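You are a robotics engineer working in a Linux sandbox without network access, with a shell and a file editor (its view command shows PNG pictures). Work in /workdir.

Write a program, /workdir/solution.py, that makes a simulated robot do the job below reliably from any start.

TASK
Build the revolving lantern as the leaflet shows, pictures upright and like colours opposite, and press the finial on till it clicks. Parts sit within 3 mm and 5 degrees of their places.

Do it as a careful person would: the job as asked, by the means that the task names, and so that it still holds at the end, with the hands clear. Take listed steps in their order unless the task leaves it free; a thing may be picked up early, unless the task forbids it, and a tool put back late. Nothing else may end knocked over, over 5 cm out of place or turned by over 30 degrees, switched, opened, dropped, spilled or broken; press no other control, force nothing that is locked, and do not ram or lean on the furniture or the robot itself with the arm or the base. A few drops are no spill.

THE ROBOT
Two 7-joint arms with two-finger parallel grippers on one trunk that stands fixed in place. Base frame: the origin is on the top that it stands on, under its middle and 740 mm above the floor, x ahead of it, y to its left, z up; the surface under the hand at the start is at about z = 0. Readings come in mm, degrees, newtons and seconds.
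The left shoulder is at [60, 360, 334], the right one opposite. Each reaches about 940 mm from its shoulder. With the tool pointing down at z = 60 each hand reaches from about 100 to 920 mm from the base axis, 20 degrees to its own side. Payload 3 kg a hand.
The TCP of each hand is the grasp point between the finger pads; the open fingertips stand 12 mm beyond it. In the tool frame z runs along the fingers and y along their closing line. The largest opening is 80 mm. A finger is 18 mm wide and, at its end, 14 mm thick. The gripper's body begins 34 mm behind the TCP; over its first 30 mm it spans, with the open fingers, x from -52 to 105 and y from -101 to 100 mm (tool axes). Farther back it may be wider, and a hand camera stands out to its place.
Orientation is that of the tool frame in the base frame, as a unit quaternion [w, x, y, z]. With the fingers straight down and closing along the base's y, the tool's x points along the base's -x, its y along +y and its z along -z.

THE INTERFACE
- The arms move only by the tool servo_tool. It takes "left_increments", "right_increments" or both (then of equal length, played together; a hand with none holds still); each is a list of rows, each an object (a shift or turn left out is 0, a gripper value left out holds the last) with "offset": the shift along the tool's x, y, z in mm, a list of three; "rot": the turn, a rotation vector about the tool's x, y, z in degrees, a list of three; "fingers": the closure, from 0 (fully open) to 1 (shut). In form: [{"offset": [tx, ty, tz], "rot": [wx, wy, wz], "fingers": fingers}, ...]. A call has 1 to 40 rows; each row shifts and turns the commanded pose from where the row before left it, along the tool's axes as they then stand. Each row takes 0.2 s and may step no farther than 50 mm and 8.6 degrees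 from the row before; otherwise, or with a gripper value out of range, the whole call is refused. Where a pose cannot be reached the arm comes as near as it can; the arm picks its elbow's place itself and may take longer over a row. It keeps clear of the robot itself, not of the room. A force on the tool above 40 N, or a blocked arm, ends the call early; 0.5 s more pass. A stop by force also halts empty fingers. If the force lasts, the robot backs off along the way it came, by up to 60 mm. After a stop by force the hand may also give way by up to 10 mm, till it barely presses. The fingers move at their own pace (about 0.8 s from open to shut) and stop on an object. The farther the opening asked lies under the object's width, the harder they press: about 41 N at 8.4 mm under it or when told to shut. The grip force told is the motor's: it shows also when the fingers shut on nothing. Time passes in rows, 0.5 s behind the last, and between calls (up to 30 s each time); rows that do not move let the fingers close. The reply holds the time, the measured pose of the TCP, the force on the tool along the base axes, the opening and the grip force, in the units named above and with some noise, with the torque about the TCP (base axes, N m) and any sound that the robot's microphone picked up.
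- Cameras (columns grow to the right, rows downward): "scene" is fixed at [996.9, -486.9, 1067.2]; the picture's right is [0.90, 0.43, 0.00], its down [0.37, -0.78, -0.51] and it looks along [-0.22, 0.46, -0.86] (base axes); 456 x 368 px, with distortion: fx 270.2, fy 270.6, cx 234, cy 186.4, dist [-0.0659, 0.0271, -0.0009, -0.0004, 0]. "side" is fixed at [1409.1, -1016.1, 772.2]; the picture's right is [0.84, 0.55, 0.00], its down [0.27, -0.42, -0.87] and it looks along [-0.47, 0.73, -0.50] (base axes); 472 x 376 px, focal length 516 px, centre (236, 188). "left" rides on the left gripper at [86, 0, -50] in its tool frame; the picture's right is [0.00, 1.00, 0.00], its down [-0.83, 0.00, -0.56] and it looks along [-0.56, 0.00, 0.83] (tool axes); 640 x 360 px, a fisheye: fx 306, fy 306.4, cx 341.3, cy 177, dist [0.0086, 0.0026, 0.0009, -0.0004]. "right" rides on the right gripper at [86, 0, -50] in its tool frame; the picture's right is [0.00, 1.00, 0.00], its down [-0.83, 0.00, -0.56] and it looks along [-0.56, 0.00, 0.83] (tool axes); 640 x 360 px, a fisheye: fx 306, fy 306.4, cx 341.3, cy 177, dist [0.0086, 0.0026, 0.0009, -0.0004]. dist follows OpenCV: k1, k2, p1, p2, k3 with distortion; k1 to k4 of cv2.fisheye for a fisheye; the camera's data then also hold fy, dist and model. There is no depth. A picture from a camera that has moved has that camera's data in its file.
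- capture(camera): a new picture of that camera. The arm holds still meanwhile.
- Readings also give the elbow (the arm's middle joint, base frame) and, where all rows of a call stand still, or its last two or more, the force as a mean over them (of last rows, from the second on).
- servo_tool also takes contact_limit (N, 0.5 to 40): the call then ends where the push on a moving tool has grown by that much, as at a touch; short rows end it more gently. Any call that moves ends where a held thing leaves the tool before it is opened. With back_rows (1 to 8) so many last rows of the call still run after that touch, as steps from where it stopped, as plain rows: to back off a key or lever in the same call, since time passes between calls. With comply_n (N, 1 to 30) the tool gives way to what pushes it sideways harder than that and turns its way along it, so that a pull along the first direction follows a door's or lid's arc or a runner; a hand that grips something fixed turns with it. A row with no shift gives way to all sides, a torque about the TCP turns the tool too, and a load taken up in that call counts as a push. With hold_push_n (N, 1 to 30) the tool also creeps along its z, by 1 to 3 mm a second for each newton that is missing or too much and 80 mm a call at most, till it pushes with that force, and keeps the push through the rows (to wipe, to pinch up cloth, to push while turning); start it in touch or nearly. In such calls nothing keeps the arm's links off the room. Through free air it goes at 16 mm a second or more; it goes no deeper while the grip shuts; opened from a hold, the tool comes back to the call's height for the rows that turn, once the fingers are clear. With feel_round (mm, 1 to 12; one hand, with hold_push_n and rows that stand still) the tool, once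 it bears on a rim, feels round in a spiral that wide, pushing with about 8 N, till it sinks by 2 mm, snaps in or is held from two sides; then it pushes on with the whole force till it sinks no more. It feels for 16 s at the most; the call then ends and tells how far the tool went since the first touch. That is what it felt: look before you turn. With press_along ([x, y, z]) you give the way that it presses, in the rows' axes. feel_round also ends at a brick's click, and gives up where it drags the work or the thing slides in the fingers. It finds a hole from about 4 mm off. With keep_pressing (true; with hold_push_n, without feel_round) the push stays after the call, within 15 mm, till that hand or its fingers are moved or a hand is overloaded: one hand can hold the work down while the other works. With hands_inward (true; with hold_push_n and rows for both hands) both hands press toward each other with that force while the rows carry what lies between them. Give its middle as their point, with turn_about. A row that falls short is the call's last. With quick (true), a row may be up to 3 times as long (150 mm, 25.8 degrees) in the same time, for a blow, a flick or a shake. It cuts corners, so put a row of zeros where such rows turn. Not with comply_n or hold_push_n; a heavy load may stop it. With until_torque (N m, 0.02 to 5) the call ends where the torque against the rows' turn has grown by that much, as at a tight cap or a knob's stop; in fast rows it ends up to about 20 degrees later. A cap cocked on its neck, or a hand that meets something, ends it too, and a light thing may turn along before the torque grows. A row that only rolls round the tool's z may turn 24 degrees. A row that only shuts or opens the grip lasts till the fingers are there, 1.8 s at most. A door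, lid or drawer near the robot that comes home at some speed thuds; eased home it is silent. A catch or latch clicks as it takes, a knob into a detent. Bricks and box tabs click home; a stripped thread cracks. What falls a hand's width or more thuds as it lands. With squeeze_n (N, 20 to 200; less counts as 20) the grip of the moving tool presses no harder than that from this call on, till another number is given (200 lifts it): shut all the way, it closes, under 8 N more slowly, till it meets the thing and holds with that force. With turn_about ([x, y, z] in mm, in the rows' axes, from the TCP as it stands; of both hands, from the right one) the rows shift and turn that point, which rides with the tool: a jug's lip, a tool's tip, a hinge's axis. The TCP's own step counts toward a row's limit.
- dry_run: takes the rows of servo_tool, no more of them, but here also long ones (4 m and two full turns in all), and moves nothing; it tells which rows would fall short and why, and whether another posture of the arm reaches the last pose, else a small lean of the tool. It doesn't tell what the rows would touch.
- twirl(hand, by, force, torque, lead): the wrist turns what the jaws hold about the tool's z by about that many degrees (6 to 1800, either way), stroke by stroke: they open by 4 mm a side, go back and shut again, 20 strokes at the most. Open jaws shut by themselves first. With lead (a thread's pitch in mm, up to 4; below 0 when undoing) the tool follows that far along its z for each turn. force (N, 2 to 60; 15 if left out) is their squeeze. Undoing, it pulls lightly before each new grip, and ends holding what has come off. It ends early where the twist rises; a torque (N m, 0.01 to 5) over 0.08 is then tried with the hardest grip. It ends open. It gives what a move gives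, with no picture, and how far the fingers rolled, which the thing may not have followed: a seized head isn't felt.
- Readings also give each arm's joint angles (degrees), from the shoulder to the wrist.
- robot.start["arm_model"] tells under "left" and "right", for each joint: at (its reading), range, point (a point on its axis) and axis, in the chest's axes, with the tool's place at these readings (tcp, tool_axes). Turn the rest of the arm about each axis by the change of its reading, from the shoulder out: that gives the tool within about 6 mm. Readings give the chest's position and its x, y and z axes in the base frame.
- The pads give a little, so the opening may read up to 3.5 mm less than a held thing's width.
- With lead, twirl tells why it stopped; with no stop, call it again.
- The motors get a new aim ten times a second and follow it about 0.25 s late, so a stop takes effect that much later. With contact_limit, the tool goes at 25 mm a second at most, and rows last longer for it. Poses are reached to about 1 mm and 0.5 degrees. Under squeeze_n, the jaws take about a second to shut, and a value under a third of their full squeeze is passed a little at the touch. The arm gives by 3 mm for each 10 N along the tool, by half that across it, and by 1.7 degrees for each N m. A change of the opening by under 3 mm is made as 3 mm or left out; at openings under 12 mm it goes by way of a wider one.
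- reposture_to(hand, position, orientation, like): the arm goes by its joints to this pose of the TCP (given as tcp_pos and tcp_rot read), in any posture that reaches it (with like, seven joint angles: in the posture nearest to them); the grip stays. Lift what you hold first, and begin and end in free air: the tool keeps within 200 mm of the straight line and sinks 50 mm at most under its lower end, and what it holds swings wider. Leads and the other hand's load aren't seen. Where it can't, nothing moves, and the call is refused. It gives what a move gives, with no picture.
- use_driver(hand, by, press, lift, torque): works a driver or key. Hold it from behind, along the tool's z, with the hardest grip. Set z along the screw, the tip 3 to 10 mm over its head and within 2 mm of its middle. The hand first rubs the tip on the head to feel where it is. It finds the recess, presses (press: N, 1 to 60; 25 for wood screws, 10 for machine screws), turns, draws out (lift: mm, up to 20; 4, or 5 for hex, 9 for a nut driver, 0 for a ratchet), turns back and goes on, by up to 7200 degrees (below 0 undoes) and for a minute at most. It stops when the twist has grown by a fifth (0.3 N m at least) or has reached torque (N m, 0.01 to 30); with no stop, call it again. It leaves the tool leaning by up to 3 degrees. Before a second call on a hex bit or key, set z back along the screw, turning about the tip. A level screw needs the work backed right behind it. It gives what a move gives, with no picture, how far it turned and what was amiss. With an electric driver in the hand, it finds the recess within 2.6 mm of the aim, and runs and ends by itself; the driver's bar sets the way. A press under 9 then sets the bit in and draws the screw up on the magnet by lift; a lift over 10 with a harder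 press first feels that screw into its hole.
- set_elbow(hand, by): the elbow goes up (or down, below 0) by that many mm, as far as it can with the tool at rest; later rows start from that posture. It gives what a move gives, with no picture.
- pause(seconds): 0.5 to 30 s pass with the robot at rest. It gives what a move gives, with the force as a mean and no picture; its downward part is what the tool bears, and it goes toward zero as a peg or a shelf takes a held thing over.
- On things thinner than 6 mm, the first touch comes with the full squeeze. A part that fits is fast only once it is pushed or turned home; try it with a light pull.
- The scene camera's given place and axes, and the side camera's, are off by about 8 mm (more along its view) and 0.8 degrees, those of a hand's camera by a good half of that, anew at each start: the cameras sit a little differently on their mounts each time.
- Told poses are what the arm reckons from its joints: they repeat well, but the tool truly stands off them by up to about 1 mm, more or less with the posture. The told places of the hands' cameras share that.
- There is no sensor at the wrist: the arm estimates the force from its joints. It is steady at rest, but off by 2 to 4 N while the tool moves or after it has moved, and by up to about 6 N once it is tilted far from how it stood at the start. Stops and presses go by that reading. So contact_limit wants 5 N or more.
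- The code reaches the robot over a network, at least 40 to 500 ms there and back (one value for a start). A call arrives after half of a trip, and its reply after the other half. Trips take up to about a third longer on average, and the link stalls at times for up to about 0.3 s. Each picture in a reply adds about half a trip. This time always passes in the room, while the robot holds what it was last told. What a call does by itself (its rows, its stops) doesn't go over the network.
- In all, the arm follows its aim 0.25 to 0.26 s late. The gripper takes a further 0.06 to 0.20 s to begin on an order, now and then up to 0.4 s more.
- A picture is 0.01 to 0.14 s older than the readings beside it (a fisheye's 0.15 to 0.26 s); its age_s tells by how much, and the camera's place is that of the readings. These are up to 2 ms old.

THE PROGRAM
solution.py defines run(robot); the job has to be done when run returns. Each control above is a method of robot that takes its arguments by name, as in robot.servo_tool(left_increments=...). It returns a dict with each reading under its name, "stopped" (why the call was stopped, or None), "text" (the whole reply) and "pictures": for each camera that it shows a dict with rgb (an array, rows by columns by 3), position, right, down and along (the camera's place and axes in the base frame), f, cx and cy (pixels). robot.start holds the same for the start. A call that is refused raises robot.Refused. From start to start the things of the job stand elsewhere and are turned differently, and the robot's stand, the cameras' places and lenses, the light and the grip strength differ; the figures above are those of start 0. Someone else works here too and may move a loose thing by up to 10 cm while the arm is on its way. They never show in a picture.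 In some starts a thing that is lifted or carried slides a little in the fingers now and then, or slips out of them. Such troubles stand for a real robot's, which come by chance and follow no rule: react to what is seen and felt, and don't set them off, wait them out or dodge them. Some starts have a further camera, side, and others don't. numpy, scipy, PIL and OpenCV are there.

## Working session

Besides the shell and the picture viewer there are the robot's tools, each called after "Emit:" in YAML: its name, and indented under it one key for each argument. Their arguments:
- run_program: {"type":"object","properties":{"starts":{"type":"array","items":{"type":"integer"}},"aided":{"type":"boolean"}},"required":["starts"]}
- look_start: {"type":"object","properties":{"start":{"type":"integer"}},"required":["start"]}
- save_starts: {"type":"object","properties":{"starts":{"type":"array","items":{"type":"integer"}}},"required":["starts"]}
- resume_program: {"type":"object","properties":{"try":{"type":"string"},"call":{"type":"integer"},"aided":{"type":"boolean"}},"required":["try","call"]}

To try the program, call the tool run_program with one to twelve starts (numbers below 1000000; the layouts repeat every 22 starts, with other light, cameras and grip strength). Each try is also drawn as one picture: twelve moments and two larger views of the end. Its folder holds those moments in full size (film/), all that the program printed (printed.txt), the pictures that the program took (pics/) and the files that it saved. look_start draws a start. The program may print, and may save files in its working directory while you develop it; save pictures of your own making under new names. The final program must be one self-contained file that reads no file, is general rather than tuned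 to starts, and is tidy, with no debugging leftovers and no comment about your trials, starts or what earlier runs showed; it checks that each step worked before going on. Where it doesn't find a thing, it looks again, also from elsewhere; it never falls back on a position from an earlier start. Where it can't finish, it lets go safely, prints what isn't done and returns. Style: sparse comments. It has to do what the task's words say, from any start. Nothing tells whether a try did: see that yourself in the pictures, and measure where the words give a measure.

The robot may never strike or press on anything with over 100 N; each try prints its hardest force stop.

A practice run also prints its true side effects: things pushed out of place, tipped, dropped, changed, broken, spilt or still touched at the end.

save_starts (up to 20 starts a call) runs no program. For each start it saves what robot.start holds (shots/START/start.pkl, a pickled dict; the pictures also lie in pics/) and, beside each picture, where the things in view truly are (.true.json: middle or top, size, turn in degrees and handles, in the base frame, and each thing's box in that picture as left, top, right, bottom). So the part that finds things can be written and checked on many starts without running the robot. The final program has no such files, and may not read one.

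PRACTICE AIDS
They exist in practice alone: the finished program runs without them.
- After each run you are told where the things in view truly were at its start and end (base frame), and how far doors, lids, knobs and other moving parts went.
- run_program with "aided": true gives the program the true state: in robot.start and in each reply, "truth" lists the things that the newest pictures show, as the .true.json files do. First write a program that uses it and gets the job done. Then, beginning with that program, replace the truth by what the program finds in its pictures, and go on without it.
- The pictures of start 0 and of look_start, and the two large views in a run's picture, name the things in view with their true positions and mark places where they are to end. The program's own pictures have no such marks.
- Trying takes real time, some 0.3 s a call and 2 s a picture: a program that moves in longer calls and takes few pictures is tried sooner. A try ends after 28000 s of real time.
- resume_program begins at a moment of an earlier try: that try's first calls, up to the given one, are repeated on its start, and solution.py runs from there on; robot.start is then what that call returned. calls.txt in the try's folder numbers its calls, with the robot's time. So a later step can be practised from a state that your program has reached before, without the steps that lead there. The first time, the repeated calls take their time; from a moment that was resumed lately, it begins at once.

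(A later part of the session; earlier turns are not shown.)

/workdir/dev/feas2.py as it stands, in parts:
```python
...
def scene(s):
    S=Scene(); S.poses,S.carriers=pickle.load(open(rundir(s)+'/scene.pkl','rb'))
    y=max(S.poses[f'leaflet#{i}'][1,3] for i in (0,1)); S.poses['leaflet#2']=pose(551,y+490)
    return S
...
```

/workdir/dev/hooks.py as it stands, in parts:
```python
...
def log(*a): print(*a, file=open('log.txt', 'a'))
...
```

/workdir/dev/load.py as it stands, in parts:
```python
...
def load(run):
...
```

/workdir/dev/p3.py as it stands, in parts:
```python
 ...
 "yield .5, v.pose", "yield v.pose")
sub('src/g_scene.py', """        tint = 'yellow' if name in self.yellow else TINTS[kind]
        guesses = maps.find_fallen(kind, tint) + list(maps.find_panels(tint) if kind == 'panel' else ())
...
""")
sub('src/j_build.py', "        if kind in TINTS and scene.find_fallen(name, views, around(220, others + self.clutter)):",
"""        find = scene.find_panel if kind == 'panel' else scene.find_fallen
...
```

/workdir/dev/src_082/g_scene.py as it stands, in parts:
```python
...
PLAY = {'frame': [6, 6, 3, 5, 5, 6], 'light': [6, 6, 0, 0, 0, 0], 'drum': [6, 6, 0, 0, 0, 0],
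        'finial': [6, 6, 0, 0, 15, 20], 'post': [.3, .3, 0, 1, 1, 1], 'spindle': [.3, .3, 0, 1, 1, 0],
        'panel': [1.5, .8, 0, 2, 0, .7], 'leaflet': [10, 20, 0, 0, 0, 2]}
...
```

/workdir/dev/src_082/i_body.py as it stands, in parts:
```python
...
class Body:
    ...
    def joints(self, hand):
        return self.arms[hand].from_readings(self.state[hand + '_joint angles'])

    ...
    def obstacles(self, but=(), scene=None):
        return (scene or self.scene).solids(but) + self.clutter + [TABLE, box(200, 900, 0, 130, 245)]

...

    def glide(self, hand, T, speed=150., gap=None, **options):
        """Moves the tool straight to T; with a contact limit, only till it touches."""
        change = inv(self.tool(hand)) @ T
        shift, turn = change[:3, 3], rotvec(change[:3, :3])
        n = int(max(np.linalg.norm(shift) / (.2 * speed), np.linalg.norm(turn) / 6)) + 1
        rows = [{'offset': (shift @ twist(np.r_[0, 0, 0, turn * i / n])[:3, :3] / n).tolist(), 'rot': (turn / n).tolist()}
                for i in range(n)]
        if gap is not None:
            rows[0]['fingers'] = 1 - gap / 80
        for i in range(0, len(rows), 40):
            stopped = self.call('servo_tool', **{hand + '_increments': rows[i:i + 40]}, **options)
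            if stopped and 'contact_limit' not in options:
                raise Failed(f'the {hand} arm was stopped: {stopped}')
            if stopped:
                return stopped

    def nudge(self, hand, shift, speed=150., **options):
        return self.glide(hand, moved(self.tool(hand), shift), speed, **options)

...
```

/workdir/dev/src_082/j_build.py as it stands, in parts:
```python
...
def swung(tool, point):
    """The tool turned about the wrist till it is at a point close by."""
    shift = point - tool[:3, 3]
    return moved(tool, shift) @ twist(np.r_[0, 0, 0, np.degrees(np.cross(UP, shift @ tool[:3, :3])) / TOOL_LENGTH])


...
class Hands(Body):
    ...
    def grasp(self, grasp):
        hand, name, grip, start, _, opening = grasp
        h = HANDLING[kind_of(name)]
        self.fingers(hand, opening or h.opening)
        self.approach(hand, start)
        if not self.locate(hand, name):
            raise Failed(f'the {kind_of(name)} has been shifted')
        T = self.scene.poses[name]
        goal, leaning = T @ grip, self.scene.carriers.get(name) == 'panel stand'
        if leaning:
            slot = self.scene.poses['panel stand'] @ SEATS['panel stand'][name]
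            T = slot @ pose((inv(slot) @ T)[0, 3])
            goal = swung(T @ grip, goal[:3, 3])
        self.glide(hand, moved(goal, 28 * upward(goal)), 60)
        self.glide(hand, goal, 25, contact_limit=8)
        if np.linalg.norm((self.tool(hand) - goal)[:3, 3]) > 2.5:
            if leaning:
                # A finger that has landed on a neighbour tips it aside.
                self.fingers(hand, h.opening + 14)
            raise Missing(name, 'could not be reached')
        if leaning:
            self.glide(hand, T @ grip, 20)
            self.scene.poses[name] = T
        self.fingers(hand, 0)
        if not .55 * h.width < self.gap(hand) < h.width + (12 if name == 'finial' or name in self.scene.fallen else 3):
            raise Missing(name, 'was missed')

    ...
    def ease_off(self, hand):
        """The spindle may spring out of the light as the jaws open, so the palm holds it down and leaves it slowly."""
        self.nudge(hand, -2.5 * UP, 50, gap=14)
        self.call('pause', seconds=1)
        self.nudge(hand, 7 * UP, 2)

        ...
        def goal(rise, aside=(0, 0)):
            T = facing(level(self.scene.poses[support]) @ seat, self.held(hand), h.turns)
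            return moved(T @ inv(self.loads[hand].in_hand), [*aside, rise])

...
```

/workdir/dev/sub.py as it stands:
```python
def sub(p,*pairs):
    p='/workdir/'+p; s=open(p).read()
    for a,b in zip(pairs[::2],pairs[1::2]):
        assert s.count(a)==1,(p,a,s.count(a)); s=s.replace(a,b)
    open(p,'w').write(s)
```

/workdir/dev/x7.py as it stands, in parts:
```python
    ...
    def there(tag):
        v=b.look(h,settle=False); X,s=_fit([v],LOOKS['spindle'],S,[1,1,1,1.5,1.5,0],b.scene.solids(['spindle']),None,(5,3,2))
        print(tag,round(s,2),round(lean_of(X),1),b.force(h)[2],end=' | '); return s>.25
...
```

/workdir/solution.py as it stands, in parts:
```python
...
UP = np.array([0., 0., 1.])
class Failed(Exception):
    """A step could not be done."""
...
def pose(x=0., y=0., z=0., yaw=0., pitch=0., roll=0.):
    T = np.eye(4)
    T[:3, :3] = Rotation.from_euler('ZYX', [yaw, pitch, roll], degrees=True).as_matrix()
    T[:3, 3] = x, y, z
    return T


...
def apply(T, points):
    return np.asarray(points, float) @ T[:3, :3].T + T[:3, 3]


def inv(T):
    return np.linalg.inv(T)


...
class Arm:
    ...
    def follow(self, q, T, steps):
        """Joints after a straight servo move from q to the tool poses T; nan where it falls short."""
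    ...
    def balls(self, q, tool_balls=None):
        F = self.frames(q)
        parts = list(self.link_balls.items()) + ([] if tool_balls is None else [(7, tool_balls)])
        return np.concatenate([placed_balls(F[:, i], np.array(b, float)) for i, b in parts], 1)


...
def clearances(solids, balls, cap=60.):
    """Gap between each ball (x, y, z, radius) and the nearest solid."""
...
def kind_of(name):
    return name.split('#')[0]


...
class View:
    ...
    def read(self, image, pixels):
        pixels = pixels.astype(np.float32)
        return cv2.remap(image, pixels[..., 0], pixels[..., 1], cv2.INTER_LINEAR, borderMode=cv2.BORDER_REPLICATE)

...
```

```bash
cd /workdir && cat src/d_view.py src/e_find.py
```

```text
# ---------------------------------------------------------------- pictures

def ramp(x, start, end):
    return np.clip((x - start) / (end - start), 0, 1)


def likeness(paint, rgb):
    """How well colours, given relative to the table's grey, match a paint (0 to 1)."""
    r, g, b = np.moveaxis(np.maximum(rgb, .05), -1, 0)
    warm, blue, bright = np.log(r / g), np.log(b / g), np.maximum(r, g)
    if paint in ('red', 'lacquer'):
        return ramp(warm, .4, .75) * ramp(blue, -.35, -.2) * ramp(bright, .3, .45)
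    if paint == 'maroon':
        return ramp(warm, .14, .32) * ramp(blue, -.25, -.14)
    if paint == 'slit':
        return ramp(warm, .36, .18)
    if paint == 'green':
        return ramp(warm, -.15, -.35)
    if paint in ('wood', 'timber', 'gold', 'fan'):
        return ramp(blue, -.1, -.22) * ramp(warm, 0, .08) * ramp(warm, .8, .55)
    if paint == 'cream':
        return ramp(bright, 1.15, 1.4) * ramp(blue, -.02, -.06) * ramp(warm, .2, .1)
    if paint == 'ivory':
        return ramp(blue, -.04, -.09) * ramp(warm, .18, .11) * ramp(bright, .5, .7)
    if paint == 'colour':
        return ramp(np.hypot(warm, blue), .2, .3)
    if paint == 'white':
        return ramp(np.minimum(g, b), .85, 1.3)
    if paint == 'dark':
        return ramp(bright, .95, .65)
    if paint == 'black':
        return ramp(bright, .6, .35)
    if paint == 'pink':
        return ramp(warm, .2, .3) * ramp(warm, .75, .6) * ramp(blue, -.16, .06) * ramp(bright, .55, .75)
    if paint == 'yellow':
        return ramp(blue, -.48, -.62) * ramp(warm, .6, .45) * ramp(warm, -.15, -.05) * ramp(bright, .55, .75)
    if paint == 'print':
        return np.maximum(ramp(warm, .25, .4), ramp(blue, -.5, -.65))
    return ramp(np.hypot(warm, blue), .2, .1) * ramp(bright, .5, .7)


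CAMERA = pose(86, 0, -50, pitch=-34)


def finger_boxes(gap):
    return [s for y in (-1, 1) for s in (box(9.5, 8, -8, 13, 0, y * (gap / 2 + 7.5)),
                                         box(11, 14, -36, -8, 0, y * (gap / 2 + 15)))]


class View:
    """A picture from a hand's fisheye camera."""

    def __init__(self, picture, hand, tool, gap):
        self.hand, self.tool, self.rgb = hand, tool, picture['rgb']
        self.told = np.eye(4)
        self.told[:3, :3] = Rotation.from_matrix(
            np.array([picture['right'], picture['down'], picture['along']], float).T).as_matrix()
        # The place told with the picture wanders against that of the tool, so it is not used.
        self.told[:3, 3] = (tool @ CAMERA)[:3, 3]
        self.pose, self.slack = self.told, 0.
        self.focal = np.array([picture['f'], picture.get('fy', picture['f'])])
        self.centre = np.array([picture['cx'], picture['cy']])
        self.lens = np.r_[picture['dist'][3::-1], 1]
        self.size = np.array(self.rgb.shape[1::-1])
        self.fingers = placed(tool, finger_boxes(gap))
        self.image = None

    @property
    def eye(self):
        return self.pose[:3, 3]

    def project(self, points):
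        X = (points - self.eye) @ self.pose[:3, :3]
        r = np.hypot(X[..., 0], X[..., 1]) + 1e-9
        angle = np.minimum(np.arctan2(r, X[..., 2]), 1.5)
        return X[..., :2] * (angle * np.polyval(self.lens, angle**2) / r)[..., None] * self.focal + self.centre

    def local_rays(self, pixels):
        x = (pixels - self.centre) / self.focal
        angle = radius = np.linalg.norm(x, axis=-1) + 1e-9
        for _ in range(4):
            angle = radius / np.polyval(self.lens, angle**2)
        return np.concatenate([x * (np.sin(angle) / radius)[..., None], np.cos(angle)[..., None]], -1)

    def rays(self, pixels):
        return self.local_rays(pixels) @ self.pose[:3, :3].T

    def shows(self, pixels, margin=3):
        inside = ((pixels > margin) & (pixels < self.size - 1 - margin)).all(-1)
        return inside & (np.linalg.norm((pixels - self.centre) / self.focal, axis=-1) < 1.04)

    def sees(self, points, solids=(), slack=3.):
        distance = np.linalg.norm(points - self.eye, axis=1)
        first = cast(self.fingers + list(solids), self.eye, unit(points - self.eye)).min(0)
        return self.shows(self.project(points)) & (first > distance - slack)

    def read(self, image, pixels):
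        pixels = pixels.astype(np.float32)
        return cv2.remap(image, pixels[..., 0], pixels[..., 1], cv2.INTER_LINEAR, borderMode=cv2.BORDER_REPLICATE)

    def colours(self, points):
        return self.read(self.image, self.project(points)[None])[0]

    def balance(self, grey):
        """Scales the colours by the table's grey, or by the one given if too little of the table shows."""
        table = grid(np.arange(660, 930, 10), np.arange(-550, 450, 10), [0])
        pixels = self.project(table)
        seen = self.read(self.rgb, pixels[None])[0][self.sees(table)].astype(float)
        seen = seen[np.ptp(seen, axis=1) < .2 * seen.max(1)]
        if len(seen) > 150:
            grey = np.median(seen, 0)
        self.image = cv2.GaussianBlur((self.rgb / grey).astype(np.float32), (0, 0), .6)
        return grey


def grid(*axes):
    return np.array(list(itertools.product(*axes)), float)


# ---------------------------------------------------------------- finding parts

def spots(paint, weight, z, points):
    return [(paint, z, x, y, weight / len(points)) for x, y in points]


def circle(r, n=12, x=0.):
    a = np.arange(n) * 2 * np.pi / n
    return np.c_[x + r * np.cos(a), r * np.sin(a)]


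def outline(hx, hy, n=5):
    t = np.linspace(-.85, .85, n)
    return np.vstack([grid(t * hx, (-hy, hy)), grid((-hx, hx), t * hy)])


# Turns to try, and the colours expected (weight over 0) or not (under 0) around a part on the table.
PROBES = {
    'base': (range(0, 90, 5), spots('red', .5, 18, outline(63, 63)) + spots('red', .5, 18, outline(30, 30, 3))
             + spots('red', -.7, 18, outline(82, 82))),
    'frame': (range(0, 90, 5), spots('red', .5, 24, outline(62, 62)) + spots('red', .5, 24, outline(43, 43))
              + spots('red', -.6, 24, outline(82, 82)) + spots('red', -.6, 24, outline(15, 15, 2))),
    'roof': (range(0, 90, 5), spots('green', .7, 12, outline(57, 57)) + spots('red', .3, 54, circle(7, 6))
             + spots('green', -.7, 12, outline(71, 71))),
    'light': ([0], spots('cream', 1, 18, np.vstack([circle(9), circle(16)])) + spots('cream', -1, 18, circle(27))),
    'drum': ([0], spots('fan', .7, 54, circle(24, 17)) + spots('red', .5, 72, circle(3, 4))
             + spots('fan', -.5, 54, circle(41, 17))),
    'finial': (range(0, 360, 15), spots('wood', .5, 10, circle(7, 8)) + spots('wood', .5, 6, circle(3.5, 6, 13))
               + spots('wood', -.8, 10, circle(28, 16, 4)) + spots('wood', -.4, 10, circle(15, 8)[2:7])
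               + spots('red', -1, 10, circle(16, 8, 4)) + spots('green', -1, 10, circle(16, 8, 4))),
    'post stand': (range(0, 360, 3), spots('wood', .7, 18, outline(94, 24, 7))
                   + spots('wood', .3, 120, grid(POST_SLOTS, [0])) + spots('wood', -.7, 18, outline(110, 40, 7))),
    'panel stand': (range(0, 180, 4), spots('print', .4, 110, grid((-40, -20, 0, 20, 40), PANEL_SLOTS))
                    + spots('print', .6, 54, grid((-40, -20, 0, 20, 40), PANEL_SLOTS))
                    + spots('print', -.7, 110, outline(60, 68)) + spots('red', -.5, 18, outline(30, 36))),
    'leaflet': (np.arange(-21, 21.1, 1.5), [p for inset, weight in ((6, .5), (-6, -.5)) for p in
                spots('white', weight, 2, grid([96 - inset], np.linspace(-200, 200, 21)))
                + spots('white', weight, 2, grid(range(-10, 91, 10), (inset - 210, 210 - inset)))]),
}


TINTS = {'light': 'cream', 'spindle': 'wood', 'drum': 'fan', 'post': 'wood', 'panel': 'pink', 'frame': 'red',
         'roof': 'green', 'finial': 'wood'}


class Maps:
    """Several views laid over each other on level planes."""
    CELL, MARGIN = 2, 130

    def __init__(self, views, solids, x_range=(440, 960), y_range=(-720, 1000)):
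        self.views, self.solids, self.layers = views, solids, {}
        self.xs, self.ys = (np.arange(*r, self.CELL, dtype=np.float32) for r in (x_range, y_range))
        self.depths, self.proofs, self.plain = [], [], []
        for v in views:
            pixels = np.stack(np.meshgrid(*(np.arange(0, n + 4, 4.) for n in v.size)), -1)
            rays = v.rays(pixels)
            hits = cast(v.fingers + solids, v.eye, rays.reshape(-1, 3)).reshape(-1, *pixels.shape[:2])
            depth = hits.min(0)
            wooden, broad = np.array([(s.paint == 'wood', s.half[0] > 20) for s in v.fingers + solids]).T[:, hits.argmin(0)]
            self.depths.append(np.where(v.shows(pixels), np.minimum(depth, 650), 0).astype(np.float32))
            ahead = v.eye[0] - v.eye[2] * rays[..., 0] / np.minimum(rays[..., 2], -.01)
            proof = np.where(np.isfinite(depth), .35 + np.where(wooden, np.where(broad, .35, -.35), 0), (ahead > 480) & (ahead < 930))
            self.proofs.append(cv2.erode(proof.astype(np.float32), None))
            # Before a wooden stand, a wooden part shows by its edges alone.
            relief = cv2.morphologyEx(v.image[..., 1], cv2.MORPH_GRADIENT, np.ones((7, 7))) / (v.image[..., 1] + .1)
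            self.plain.append(v.read(np.float32(wooden & broad), np.indices(v.size).T / 4) * ramp(relief, .25, .1))

    def plane(self, z):
        """For each view, where it shows the cells at a height, and how much it counts there."""
        points = np.stack(np.meshgrid(self.xs, self.ys, [z]), -1)[:, :, 0]
        for v, depth in zip(self.views, self.depths):
            pixels, distance = v.project(points).astype(np.float32), np.linalg.norm(points - v.eye, axis=-1)
            weight = (v.read(depth, pixels / 4) > distance - 5) * np.minimum(300 / distance, 1)
            yield pixels, weight.astype(np.float32)

    def layer(self, paint, z):
        if (paint, z) not in self.layers:
            total = weights = 0
            for v, (pixels, weight) in zip(self.views, self.plane(z)):
                like = v.read(likeness(paint, v.image).astype(np.float32), pixels)
                total, weights = total + like * weight, weights + weight
            self.layers[paint, z] = np.pad(cv2.GaussianBlur(total / (weights + .1), (0, 0), .8), self.MARGIN)
        return self.layers[paint, z]

    def clutter(self):
        """Low blocks wherever something coloured shows beside the known things."""
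        layer = self.layer('colour', 10)[self.MARGIN:-self.MARGIN, self.MARGIN:-self.MARGIN]
        rows, columns = np.nonzero(cv2.erode(layer, np.ones((3, 3))) > .6)
        points = np.c_[self.xs[columns], self.ys[rows], np.full((len(rows), 2), [10, 0])]
        cells = np.unique(np.rint(points[clearances(self.solids, points) > 9, :2] / 16), axis=0) * 16
        return [box(10, 10, 0, 10, x, y) for x, y in cells]

    def find(self, kind, count=1, floor=0, apart=40):
        """The best places for a part that stands upright at a height, as (score, pose)."""
        yaws, probes = PROBES[kind]
        best = np.full((len(self.ys), len(self.xs)), -9, np.float32)
        turn = np.zeros_like(best)
        for yaw in yaws:
            score, R = np.zeros_like(best), pose(yaw=yaw)[:2, :2]
            for paint, z, x, y, weight in probes:
                i, j = np.rint(R @ [x, y] / self.CELL).astype(int) + self.MARGIN
                score = cv2.scaleAdd(self.layer(paint, floor + z)[j:j + len(self.ys), i:i + len(self.xs)], weight, score)
            turn[score > best] = yaw
            best = np.maximum(best, score)
        found = []
        for _ in range(count):
            j, i = np.unravel_index(best.argmax(), best.shape)
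            found.append((float(best[j, i]), pose(self.xs[i], self.ys[j], floor, turn[j, i])))
            best[np.hypot(self.xs - self.xs[i], self.ys[:, None] - self.ys[j]) < apart] = -9
        return found

    def find_panels(self, tint):
        """Poses of panels that would show as the largest patches of a tint."""
        corners = np.array([(-48, 0, 0), (48, 0, 0), (48, 109, 0), (-48, 109, 0)], float)
        for v in self.views:
            mask = cv2.morphologyEx(np.uint8(likeness(tint, v.image) > .5), cv2.MORPH_CLOSE, np.ones((7, 7)))
            for patch in sorted(cv2.findContours(mask, cv2.RETR_EXTERNAL, cv2.CHAIN_APPROX_NONE)[0], key=cv2.contourArea)[-2:]:
                rays = v.local_rays(patch[:, 0])
                hull = cv2.convexHull(np.float32(rays[:, :2] / rays[:, 2:]))
                quad = next(q for slack in np.geomspace(.005, 9, 60) if len(q := cv2.approxPolyDP(hull, slack, True)) < 5)
                for turn in range(2 * (len(quad) == 4 and cv2.contourArea(patch) > 600)):
                    _, turns, shifts, _ = cv2.solvePnPGeneric(corners, np.roll(quad, turn, 0), np.eye(3), None,
                                                              flags=cv2.SOLVEPNP_IPPE)
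                    for r, t in zip(turns, shifts):
                        yield v.pose @ twist(np.r_[t[:, 0], np.degrees(r[:, 0])]) @ pose(roll=-90)

    def unexplained(self, paint, heights):
        """How surely each cell (x, y, z) holds a paint; it proves most where the bare table should show."""
        likes = [np.float32(likeness(paint, v.image) * (1 - plain * (paint == 'wood'))) for v, plain in zip(self.views, self.plain)]
        space = []
        for z in heights:
            total = weights = 0
            for v, like, proof, (pixels, weight) in zip(self.views, likes, self.proofs, self.plane(z)):
                like = v.read(like, pixels)
                weight = weight * (1 - like * (1 - v.read(proof, pixels / 4)))
                total, weights = total + like * weight, weights + weight
            space.append((total / (weights + .6 + z / 200)).T**2)
        return np.pad(np.stack(space, -1), 1)

    def find_fallen(self, kind, tint, count=16):
        """The best poses for a part at any slant, as (score, pose): random ones are bred to fill its paint."""
        space, middle = self.unexplained(tint, range(0, 190, self.CELL)), middle_of(kind)
        corner, random = np.array([self.xs[0], self.ys[0], 0]) - self.CELL, np.random.default_rng(0)
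        cells = np.argwhere(space > .02)
        space[tuple(cells.T)] *= clearances(self.solids, np.c_[corner + self.CELL * cells, np.ones(len(cells))], 2) > 0
        points = middle + random.uniform(-85, 85, (200000, 3))
        tinted = [s for s in SHAPES[kind] if s.paint not in (None, 'red', 'maroon', 'gold')]
        gaps = clearances(tinted, np.c_[points, np.zeros(len(points))])
        inside = random.permutation(points[np.argsort(gaps)[:max(40, (gaps < 0).sum())]])
        probes = np.vstack([inside[:40], points[(gaps > 7) & (gaps < 10)][:40]]) - middle

        def scores(R, t):
            at = np.rint((probes @ R.as_matrix().transpose(0, 2, 1) + t[:, None] - corner) / self.CELL).astype(int)
            return space[tuple(np.clip(at, 0, np.array(space.shape) - 1).T)].T @ np.repeat([1, -.8], 40) / 40

        if not space.any():
            return []
        odds = space[tuple(cells.T)].astype(float)**2 + 1e-9
        t = corner + self.CELL * random.choice(cells, 200 * 300, p=odds / odds.sum()).astype(float)
        R = Rotation.from_quat(random.normal(size=(len(t), 4)))
        best = np.argsort(-np.concatenate([scores(R[k], t[k]) for k in np.split(np.arange(len(t)), 20)]))[:200]
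        R, t = R[best], t[best]
        for spread in np.geomspace(8, .7, 16):
            each, jitter = np.repeat(np.arange(len(t)), 30), random.normal(0, spread, (len(t) * 30, 6))
            jitter[::30] = 0
            R, t = Rotation.from_rotvec(1.3 * jitter[:, 3:], degrees=True) * R[each], t[each] + jitter[:, :3]
            values = scores(R, t).reshape(-1, 30)
            best = 30 * np.arange(len(values)) + values.argmax(1)
            R, t = R[best], t[best]
        found = []
        for k in np.argsort(-values.max(1)):
            T = twist(np.r_[t[k], R[k].as_rotvec(degrees=True)]) @ moved(np.eye(4), -middle)
            if all(np.abs(apply(T - other, [middle, 2 * middle])).max() > 7 for _, other in found):
                found.append((values[k].max(), T))
        return found[:count]
```

```bash
cd /workdir && cat src/f_fit.py src/f_mounts.py; ls runs | tail -20; ls runs/082* | head -30
```

```text
# ---------------------------------------------------------------- fitting outlines

GLOSSY = ('lacquer', 'maroon', 'slit')


def edges(solid, eye, step):
    """Points and directions along the lines that can form a solid's outline from the eye."""
    half, e, lines = solid.half, apply(inv(solid.pose), eye), []

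    def line(middle, axis):
        n = int(np.sqrt(24 * half[axis] / step))
        t = (np.arange(n)[:, None] + .5) / max(n, 1) * 2 - 1
        lines.append((middle + t * half * np.eye(3)[axis], np.tile(np.eye(3)[axis], (n, 1))))

    def ring(middle, u, v, r):
        n = int(np.clip(12 * np.sqrt(r / step), 12, 90))
        c, s = circle(1, n).T[:, :, None]
        lines.append((middle + r * (c * u + s * v), c * v - s * u))

    if solid.paint == 'line':
        line(np.zeros(3), half.argmax())
    elif solid.form == 'box':
        for axis, a, b in itertools.product(range(3), (-1, 1), (-1, 1)):
            corner = np.insert([a, b], axis, 0) * half
            if (corner * (e - corner) > 0).sum() in (1, 1 + (solid.paint in GLOSSY)):
                line(corner, axis)
    elif solid.form == 'rod':
        for z in (-half[2], half[2]):
            ring(z * UP, *np.eye(3)[:2], half[0])
        spread = np.arccos(min(1, half[0] / np.hypot(*e[:2])))
        for a in np.arctan2(e[1], e[0]) + np.array([-spread, spread]):
            line(half * [np.cos(a), np.sin(a), 0], 2)
    else:
        u, k = unit(np.cross(e, [.3, .5, .8])), half[0]**2 / (e @ e)
        ring(k * e, u, np.cross(unit(e), u), half[0] * np.sqrt(1 - k))
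    points, directions = (np.vstack(x) for x in zip(*lines or [(np.zeros((0, 3)),) * 2]))
    return apply(solid.pose, points), directions @ solid.pose[:3, :3].T


def paints_hit(solids, eye, rays):
    """Distances to the solids, and the paint that each ray meets; glossy ones do not show at a grazing angle."""
    hits = cast(solids, eye, rays)
    first = np.where(np.isfinite(hits.min(0)), hits.argmin(0), -1)
    seen = np.array([s.paint or '' for s in solids] + [''])[first]
    for i in set(first[np.isin(seen, GLOSSY)]):
        s, at = solids[i], np.flatnonzero(first == i)
        face = (np.abs(apply(inv(s.pose), eye + rays[at] * hits[i, at, None])) - s.half).argmax(1)
        seen[at[(np.abs(dot(rays[at], s.pose[:3, :3].T[face])) < .36) & (s.form == 'box')]] = ''
    return hits, seen


def visible_outline(view, own, others):
    """Where a part's paints should end in a view: points, pixels, outward normals and paints."""
    step = max(1., np.linalg.norm(own[0].pose[:3, 3] - view.eye) / 100)
    unclear = (None, 'vague') if step < 1.3 else (None, 'vague', 'slit')
    pieces = [edges(s, view.eye, step) + (s.paint,) for s in own if s.paint not in unclear]
    points, directions = (np.vstack([p[i] for p in pieces]) for i in (0, 1))
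    paints = np.concatenate([[p[2]] * len(p[0]) for p in pieces])
    pixels = view.project(points)
    normals = unit(view.project(points + .1 * directions) - pixels) @ [[0, 1], [-1, 0]]
    keep = view.shows(pixels, 6)
    points, pixels, normals, paints = points[keep], pixels[keep], normals[keep], paints[keep]
    distance, sides = np.linalg.norm(points - view.eye, axis=1), []
    for side in (-1, 1):
        rays = view.rays(pixels + side * 1.2 * normals)
        hits, seen = paints_hit(own + view.fingers + others, view.eye, rays)
        sides.append((seen, hits.min(0) - distance, hits[len(own):].min(0) - distance))
    seen, depths, other_depths = np.array([s[0] for s in sides]), *np.array([s[1:] for s in sides]).swapaxes(0, 1)
    in_a, in_b = seen == paints
    inner, outer = np.where(in_a, depths, depths[::-1])
    keep = (in_a != in_b) & (np.abs(inner) < 12) & (outer > -6) & (seen != 'vague').all(0)
    keep |= (paints == 'line') & (np.abs(depths) < 3).all(0) & (np.abs(np.minimum(depths, 9).sum(0)) < 1)
    keep &= other_depths.min(0) > -4
    return points[keep], pixels[keep], (normals * np.where(in_a, 1, -1)[:, None])[keep], paints[keep]


def trace(view, pixels, normals, paints, reach):
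    """How far outward from the pixels each paint ends, or a dark line runs, in the picture, and how surely."""
    steps = np.arange(-reach - 2, reach + 2.1, .5)
    lines = pixels[:, None] + steps[:, None] * normals[:, None]
    sideways = normals[:, None] @ [[0, 1], [-1, 0]]
    colours = np.mean([view.read(view.image, lines + k * sideways) for k in (-1, 0, 1)], 0)
    steep = np.linalg.norm(colours[:, 2:] - colours[:, :-2], axis=2)[:, 2:-2]
    green = colours[paints == 'line', :, 1]
    steep[paints == 'line'] = np.maximum(np.minimum(green[:, :-6], green[:, 6:]) - green[:, 3:-3], 0)
    before, peak, after = steep[:, :-2], steep[:, 1:-1], steep[:, 2:]
    gate = np.ones_like(peak)
    for paint in set(paints) - {'line'}:
        like = likeness(paint, colours[paints == paint])
        gate[paints == paint] = like[:, :-8] * (1 - {'paper': 0, 'timber': .55}.get(paint, .9) * like[:, 8:])
    sure = gate * ramp(peak, .01, .08) * ((peak >= before) & (peak > after))
    best = (sure * np.sqrt(peak) * np.exp(-.7 * (steps[4:-4] / reach)**2)).argmax(1)
    at = np.arange(len(pixels)), best
    between = (before[at] - after[at]) / np.minimum(before[at] - 2 * peak[at] + after[at], -1e-6) / 4
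    return steps[4:-4][best] + np.clip(between, -.25, .25), sure[at]


def leverage(T, points, gradients):
    """Change of the residuals with a small twist of the frame T."""
    g = gradients @ T[:3, :3]
    return np.hstack([g, np.radians(np.cross(apply(inv(T), points), g))])


def outline_terms(view, own, others, reach):
    points, pixels, normals, paints = visible_outline(view, own, others)
    if not len(points):
        return points, points, *np.zeros((3, 0))
    gradients = np.stack([dot(view.project(points + .1 * e) - pixels, normals) * 10 for e in np.eye(3)], 1)
    # From close by, the shapes are less exact than the pixels.
    grain = np.maximum(1, .4 * np.linalg.norm(gradients, axis=1))
    offsets, sure = trace(view, pixels, normals, paints, round(reach * np.median(grain)))
    return points, gradients / grain[:, None], offsets / grain, sure, paints != 'line'


def robust_solve(J, offsets, sure, prior, stiffness, reach):
    """The step that explains the offsets best; outliers count less and less."""
    x = np.zeros(J.shape[1])
    for scale in np.geomspace(reach, max(.5, reach / 5), 8):
        w = sure / (1 + ((offsets - J @ x) / scale)**2)**2
        x = np.linalg.solve(J.T * w @ J + np.diag(stiffness), J.T * w @ offsets - stiffness * prior)
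    return x


def fit(views, shape, T, spread, others, pivot=None, reaches=(8, 4, 2)):
    """The pose of a part that matches its outline in the views, and the share of it that is found there.

    spread tells how far the part may be off T, as shifts and turns in the frame pivot."""
    pivot = T if pivot is None else pivot
    # Beside the pose, each view has a shift of its own, and a width by which the paints spill over their edges.
    stiffness = np.maximum(np.r_[spread, np.ravel([[v.slack] * 3 + [.4] for v in views])], 1e-3)**-2
    total = np.zeros(len(stiffness))
    for reach in reaches:
        frame, own = pivot @ twist(total[:6]), total[6:].reshape(-1, 4)
        terms = [outline_terms(v, placed(moved(frame @ inv(pivot) @ T, shift), shape), others, reach)
                 for v, shift in zip(views, own[:, :3])]
        points, gradients, offsets, sure, spills = (np.concatenate(x) for x in zip(*terms))
        if len(points) < 6:
            return T, 0.
        counts = [len(t[0]) for t in terms]
        weights = np.minimum(1, 80 / np.repeat(counts, counts))
        J = np.c_[leverage(frame, points, gradients), block_diag(*[np.c_[t[1], t[4]] for t in terms])]
        offsets = offsets - spills * np.repeat(own[:, 3], counts)
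        step = robust_solve(J, offsets, sure * weights, total, stiffness, reach)
        total += step
    share = weights @ (np.minimum(1, 2 * sure) * (np.abs(offsets - J @ step) < 1)) / max(weights.sum(), 20)
    return pivot @ twist(total[:6]) @ inv(pivot) @ T, float(share)


# ---------------------------------------------------------------- the cameras' mounts

# Points and directions of the lines where the dark pads meet the white fingers, with the hand wide open.
PAD_EDGES = np.array([[(9, -49, 3.5), (9, 49, 3.5), (0, -49, -4.8), (0, 49, -4.8)], [UP, UP, (1, 0, 0), (1, 0, 0)]])


def ray_miss(p1, r1, p2, r2):
    """How far two rays pass each other (about in pixels), and how far along each they do."""
    n = np.cross(r1, r2)
    square, apart = dot(n, n) + 1e-12, p2 - p1
    d1, d2 = dot(np.cross(apart, r2), n) / square, dot(np.cross(apart, r1), n) / square
    return 300 * dot(apart, n) / np.sqrt(square) / np.hypot(d1, d2), d1, d2


def shared_features(views, slack):
    """For each feature that two views show: their indices, and its ray in each camera's frame."""
    sift, features = cv2.SIFT_create(contrastThreshold=.015, enable_precise_upscale=True), []
    for v in views:
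        points, marks = sift.detectAndCompute(cv2.cvtColor(v.rgb, cv2.COLOR_RGB2GRAY), None)
        small = np.array([p.size < 8 for p in points])
        features.append((v.local_rays(np.array([p.pt for p in points])[small]),
                         np.sqrt(marks / marks.sum(1, keepdims=True))[small]))
    poses, pairs = np.array([v.pose for v in views]), []
    for i, j in itertools.combinations(range(len(views)), 2):
        (a, marks_a), (b, marks_b) = features[i], features[j]
        unlike = np.sqrt(np.maximum(0, 2 - 2 * marks_a @ marks_b.T))
        m, n = np.nonzero(unlike < .6)
        miss, d1, d2 = ray_miss(poses[i, :3, 3], a[m] @ poses[i, :3, :3].T, poses[j, :3, 3], b[n] @ poses[j, :3, :3].T)
        off = (np.abs(miss) > slack) | (np.minimum(d1, d2) < 120)
        unlike[m[off], n[off]] = 2
        best, (first, second) = unlike.argmin(1), np.partition(unlike, 1, 1)[:, :2].T
        sure = (first < .45) & (first < .75 * second) & (unlike.argmin(0)[best] == np.arange(len(a)))
        pairs += [(i, j, *a[k], *b[best[k]]) for k in np.flatnonzero(sure)]
    pairs = np.array(pairs)
    return (*pairs[:, :2].T.astype(int), pairs[:, 2:5], pairs[:, 5:8])


def pad_rays(views):
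    """Rays to the pads' edges, in the frame of one hand's camera."""
    view, (middles, directions) = views[0], PAD_EDGES
    points = middles[:, None] + np.linspace(-5, 5, 7)[:, None] * directions[:, None]
    brightness = np.log(np.median([v.image.mean(2) for v in views], 0) + .05)

    def pixels(p):
        return view.project(apply(view.tool, p))

    shifts = grid(*[np.arange(-5, 5.1, .5)] * 3)[:, None]
    inside, outside = (view.read(brightness, pixels(points.reshape(-1, 3) * [1, k, 1] + shifts)) for k in (.985, 1.015))
    points = points + shifts[np.minimum(outside - inside, .7).sum(1).argmax()]
    normals = unit(pixels(points + .1 * directions[:, None]) - pixels(points)) @ [[0, 1], [-1, 0]]
    normals *= np.sign(dot(normals, pixels(points * [1, 1.01, 1]) - pixels(points)))[..., None]
    offsets = [np.median([trace(v, p, n, np.full(7, 'dark'), 3)[0] for v in views]) for p, n in zip(pixels(points), normals)]
    return view.local_rays(pixels(points[:, 3]) + normals[:, 3] * np.c_[offsets])


def calibrate(views, slack, pad_weight):
    """How each camera really sits on its hand, from the features that the views share and from its own fingers."""
    i, j, rays_i, rays_j = shared_features(views, slack)
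    told, hands = np.array([v.told for v in views]), [HANDS.index(v.hand) for v in views]
    own = [[v for v in views if v.hand == hand] for hand in HANDS]
    pads = [pad_rays(vs) for vs in own]
    # The unknowns: the two mounts, the error of each view, and a shift of each arm as a whole.
    spread = np.array([[5, 5, 9, .5, .5, .5]] * 2 + [[.3, .3, .3, .04, .04, .04]] * len(views) + [[.8] * 6])

    def misses(x):
        d = x.reshape(-1, 6) * spread
        cameras = [inv(vs[0].tool) @ vs[0].told @ twist(mount) for vs, mount in zip(own, d)]
        at_pads = [ray_miss(T[:3, 3], rays @ T[:3, :3].T, *PAD_EDGES)[0] for T, rays in zip(cameras, pads)]
        shifts, d = d[-1].reshape(2, 3)[hands], d[hands] + d[2:-1]
        eyes = told[:, :3, 3] + (told[:, :3, :3] @ d[:, :3, None])[..., 0] + shifts
        R = told[:, :3, :3] @ Rotation.from_rotvec(d[:, 3:], degrees=True).as_matrix()
        a, b = np.einsum('nab,nb->na', R[i], rays_i), np.einsum('nab,nb->na', R[j], rays_j)
        return np.r_[np.ravel(at_pads), ray_miss(eyes[i], a, eyes[j], b)[0]]

    x, weights = np.zeros(spread.size), np.r_[np.full(8, pad_weight), np.full(len(i), 6.)]
    for reach in (20, 5, 2.5):
        now = misses(x)
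        J = np.array([misses(x + .01 * e) - now for e in np.eye(len(x))]).T / .01
        x += robust_solve(J, -now, weights, x, np.ones(len(x)), reach)
    return {hand: twist(d) for hand, d in zip(HANDS, x.reshape(-1, 6) * spread)}
077_start138
078_start4
079_start4
080_start138
080_start141
080_start142
080_start143
080_start144
080_start145
080_start146
080_start147
081_start138
082_start148
082_start149
082_start150
082_start151
082_start152
082_start153
082_start154
082_start155
runs/082_start148:
calls.txt
cp_drum0.pkl
cp_finial0.pkl
cp_frame0.pkl
cp_light0.pkl
cp_panel0.pkl
cp_panel1.pkl
cp_panel2.pkl
cp_panel3.pkl
cp_post0.pkl
cp_post1.pkl
cp_post2.pkl
cp_post3.pkl
cp_roof0.pkl
cp_spindle0.pkl
cp_survey.pkl
film
film.png
fits.pkl
log.txt
pics
printed.txt
solution.py
text.txt

runs/082_start149:
calls.txt
cp_drum0.pkl
cp_finial0.pkl
```

```bash
cd /workdir && grep -l truth dev/x*.py; python - <<'E'
import json,glob
f=sorted(glob.glob('shots/0/pics/*right*.true.json'))[0]
d=json.load(open(f))
print(type(d))
t=d if isinstance(d,list) else d.get('things',d)
for x in list(t)[:4]: print(str(x)[:400])
E
cat dev/sub.py
```

```text
dev/x11.py
dev/x12.py
dev/x13.py
dev/x14.py
dev/x17.py
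dev/x20.py
dev/x6.py
dev/x8.py
dev/x9.py
<class 'dict'>
{'name': 'lantern base', 'centre': [571.0, 37.0, 11.0], 'size': [140.0, 140.0, 22.0], 'yaw': 76.0, 'tilt': 0, 'foot_top_z': [0.0, 22.0], 'box': [454, 69, 578, 187]}
{'name': 'lantern light', 'centre': [854.0, 60.0, 9.0], 'size': [40.0, 40.0, 18.0], 'yaw': 71.0, 'tilt': 0, 'foot_top_z': [0.0, 18.0], 'box': [471, 256, 493, 273]}
{'name': 'spindle', 'centre': [762.0, 134.0, 47.0], 'size': [14.0, 14.0, 81.0], 'yaw': 79.0, 'tilt': 0, 'foot_top_z': [6.0, 87.0], 'box': [525, 230, 551, 266]}
{'name': 'paper drum', 'centre': [709.0, -18.0, 36.0], 'size': [68.0, 68.0, 72.0], 'yaw': -92.0, 'tilt': 0, 'foot_top_z': [0.0, 72.0], 'box': [447, 226, 494, 248]}
def sub(p,*pairs):
    p='/workdir/'+p; s=open(p).read()
    for a,b in zip(pairs[::2],pairs[1::2]):
        assert s.count(a)==1,(p,a,s.count(a)); s=s.replace(a,b)
    open(p,'w').write(s)
```

```bash
cd /workdir && cat dev/x20.py; ls dev/x*.py; python - <<'E'
import json,glob
f=sorted(glob.glob('shots/0/pics/*scene*.true.json'))[0]
d=json.load(open(f))
print(d.keys())
print([x['name'] for x in d['things']])
E
grep -n "DRAG" runs/082_start154/log.txt runs/082_start155/log.txt
```

```text
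def truth(b, hand):
    r = b.robot.capture(camera=hand); NCALL[0] += 1
    return [(t['centre'], t.get('tilt')) for t in r.get('truth') or [] if ('lantern panel' in t['name'] and t['centre'][1] < 200 and t['centre'][0] > 690)]
def run(robot):
    b = Builder(robot); restore(b, BLOB); name = 'panel#0'
    try:
        score, T, g = b.rescues(name, [b.scene.poses[name]], b.obstacles())[0]; hand = g.hand
        b.fingers(hand, 80); b.approach(hand, g.start); b.locate(hand, name); goal = b.scene.poses[name] @ g.grip
        n = goal[:3, 1] * np.sign(goal[2, 1]); ahead = unit(n * [1, 1, 0]); print(n, goal[:3, 2], truth(b, hand))
        b.glide(hand, moved(goal, 28 * upward(goal)), 60); b.glide(hand, goal, 25); print('at', b.force(hand), truth(b, hand))
        for shift, speed in STEPS(n, ahead, goal[:3, 2]):
            b.nudge(hand, shift, speed); print(shift, truth(b, hand))
        b.fingers(hand, 0); print('gap', b.gap(hand), truth(b, hand))
    except Exception: print(traceback.format_exc()[-600:])
STEPS = lambda n, a, z: [(4 * n + 5 * z * [1, 1, 0], 25), (10 * UP + 3 * a, 50), (10 * UP + 4 * a, 50), (10 * UP + 6 * a, 50), (10 * UP + 8 * a, 50)]
dev/x1.py
dev/x10.py
dev/x11.py
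dev/x12.py
dev/x13.py
dev/x14.py
dev/x15.py
dev/x16.py
dev/x17.py
dev/x18.py
dev/x19.py
dev/x2.py
dev/x20.py
dev/x3.py
dev/x4.py
dev/x5.py
dev/x6.py
dev/x7.py
dev/x8.py
dev/x9.py
dev/x9a.py
dev/x9b.py
dict_keys(['time_s', 'things'])
['lantern base', 'lantern light', 'spindle', 'paper drum', 'grooved post', 'grooved post', 'grooved post', 'grooved post', 'yellow lantern panel', 'pink lantern panel', 'yellow lantern panel', 'pink lantern panel', 'top frame', 'lantern roof', 'finial', 'beater']
runs/082_start154/log.txt:959:DRAG panel stand panel#1 left [32.  5.  0.] 0.021 0.0 0.95
runs/082_start154/log.txt:1020:DRAG base post#2 right [39.  9.  0.] 0.298 0.027 0.96
runs/082_start155/log.txt:939:DRAG base post#1 left [-33.  22.   0.] 0.263 0.005 0.98
runs/082_start155/log.txt:1141:DRAG base post#3 right [-33.  22.   0.] 0.266 0.005 0.98
```

```bash
cd /workdir && PYTHONPATH=dev python - <<'E'
from sub import sub
sub('src/g_scene.py', "'finial': [6, 6, 0, 0, 15, 20]", "'finial': [6, 6, 0, 0, 6, 20]")
sub('src/j_build.py', """            goal = swung(T @ grip, goal[:3, 3])
        self.glide""", """            goal = swung(T @ grip, goal[:3, 3])
        if name not in self.scene.carriers and not self.gets_to(hand, goal):
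            raise Failed(f'the {kind_of(name)} needs another grip')
        self.glide""",
"self.nudge(hand, 7 * UP, 2)", "self.nudge(hand, 11 * UP, 2)")
sub('src/i_body.py', """    def glide(self,""", """    def gets_to(self, hand, T):
        \"\"\"Whether the tool can glide to T without the arm touching anything there.\"\"\"
        q = self.arms[hand].follow(self.joints(hand)[None], T[None], 4)
        return not np.isnan(q).any() and clearances(self.obstacles(), self.arms[hand].balls(q)).min() > -3

    def glide(self,""")
E
cat > dev/x21.py <<'E'
_run21 = run
def run(robot):
    cap, last = robot.capture, {}
    def capture(**k):
        r = cap(**k)
        things = r.get('truth') or []
        if isinstance(things, dict): things = things.get('things', [])
        for t in things:
            if t['name'] == 'lantern base': last['base'] = t
        b = last.get('base')
        if b:
            T = pose(*b['centre'][:2], 0, b['yaw']); out = []
            for t in things:
                p = apply(inv(T), t['centre'])
                if t['name'] == 'grooved post' and abs(np.hypot(*p[:2]) - 75) < 6 and p[2] < 80:
                    out.append((tuple(np.sign(p[:2]).astype(int).tolist()), int((t['yaw'] - b['yaw'] + 45) % 90 - 45), t['tilt']))
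            if out: log('TWIST', b['centre'][:2], b['yaw'], sorted(out))
        return r
    robot.capture = capture
    _run21(robot)
E
python dev/build.py dev/hooks.py dev/x3.py dev/x21.py && python -c "import ast;ast.parse(open('solution.py').read())"; cat dev/mk.sh
```

```text
#!/bin/bash
export OMP_NUM_THREADS=1 OPENBLAS_NUM_THREADS=1; cd /workdir/dev; a=(); b=(); i=0
for s in "$@"; do if (( i++ % 2 )); then b+=($s); else a+=($s); fi; done
python mock.py ${a[@]} > /tmp/a.txt 2>&1 & sleep 2; python mock.py ${b[@]} > /tmp/b.txt 2>&1; wait; cat /tmp/a.txt /tmp/b.txt | sort -n -s
```

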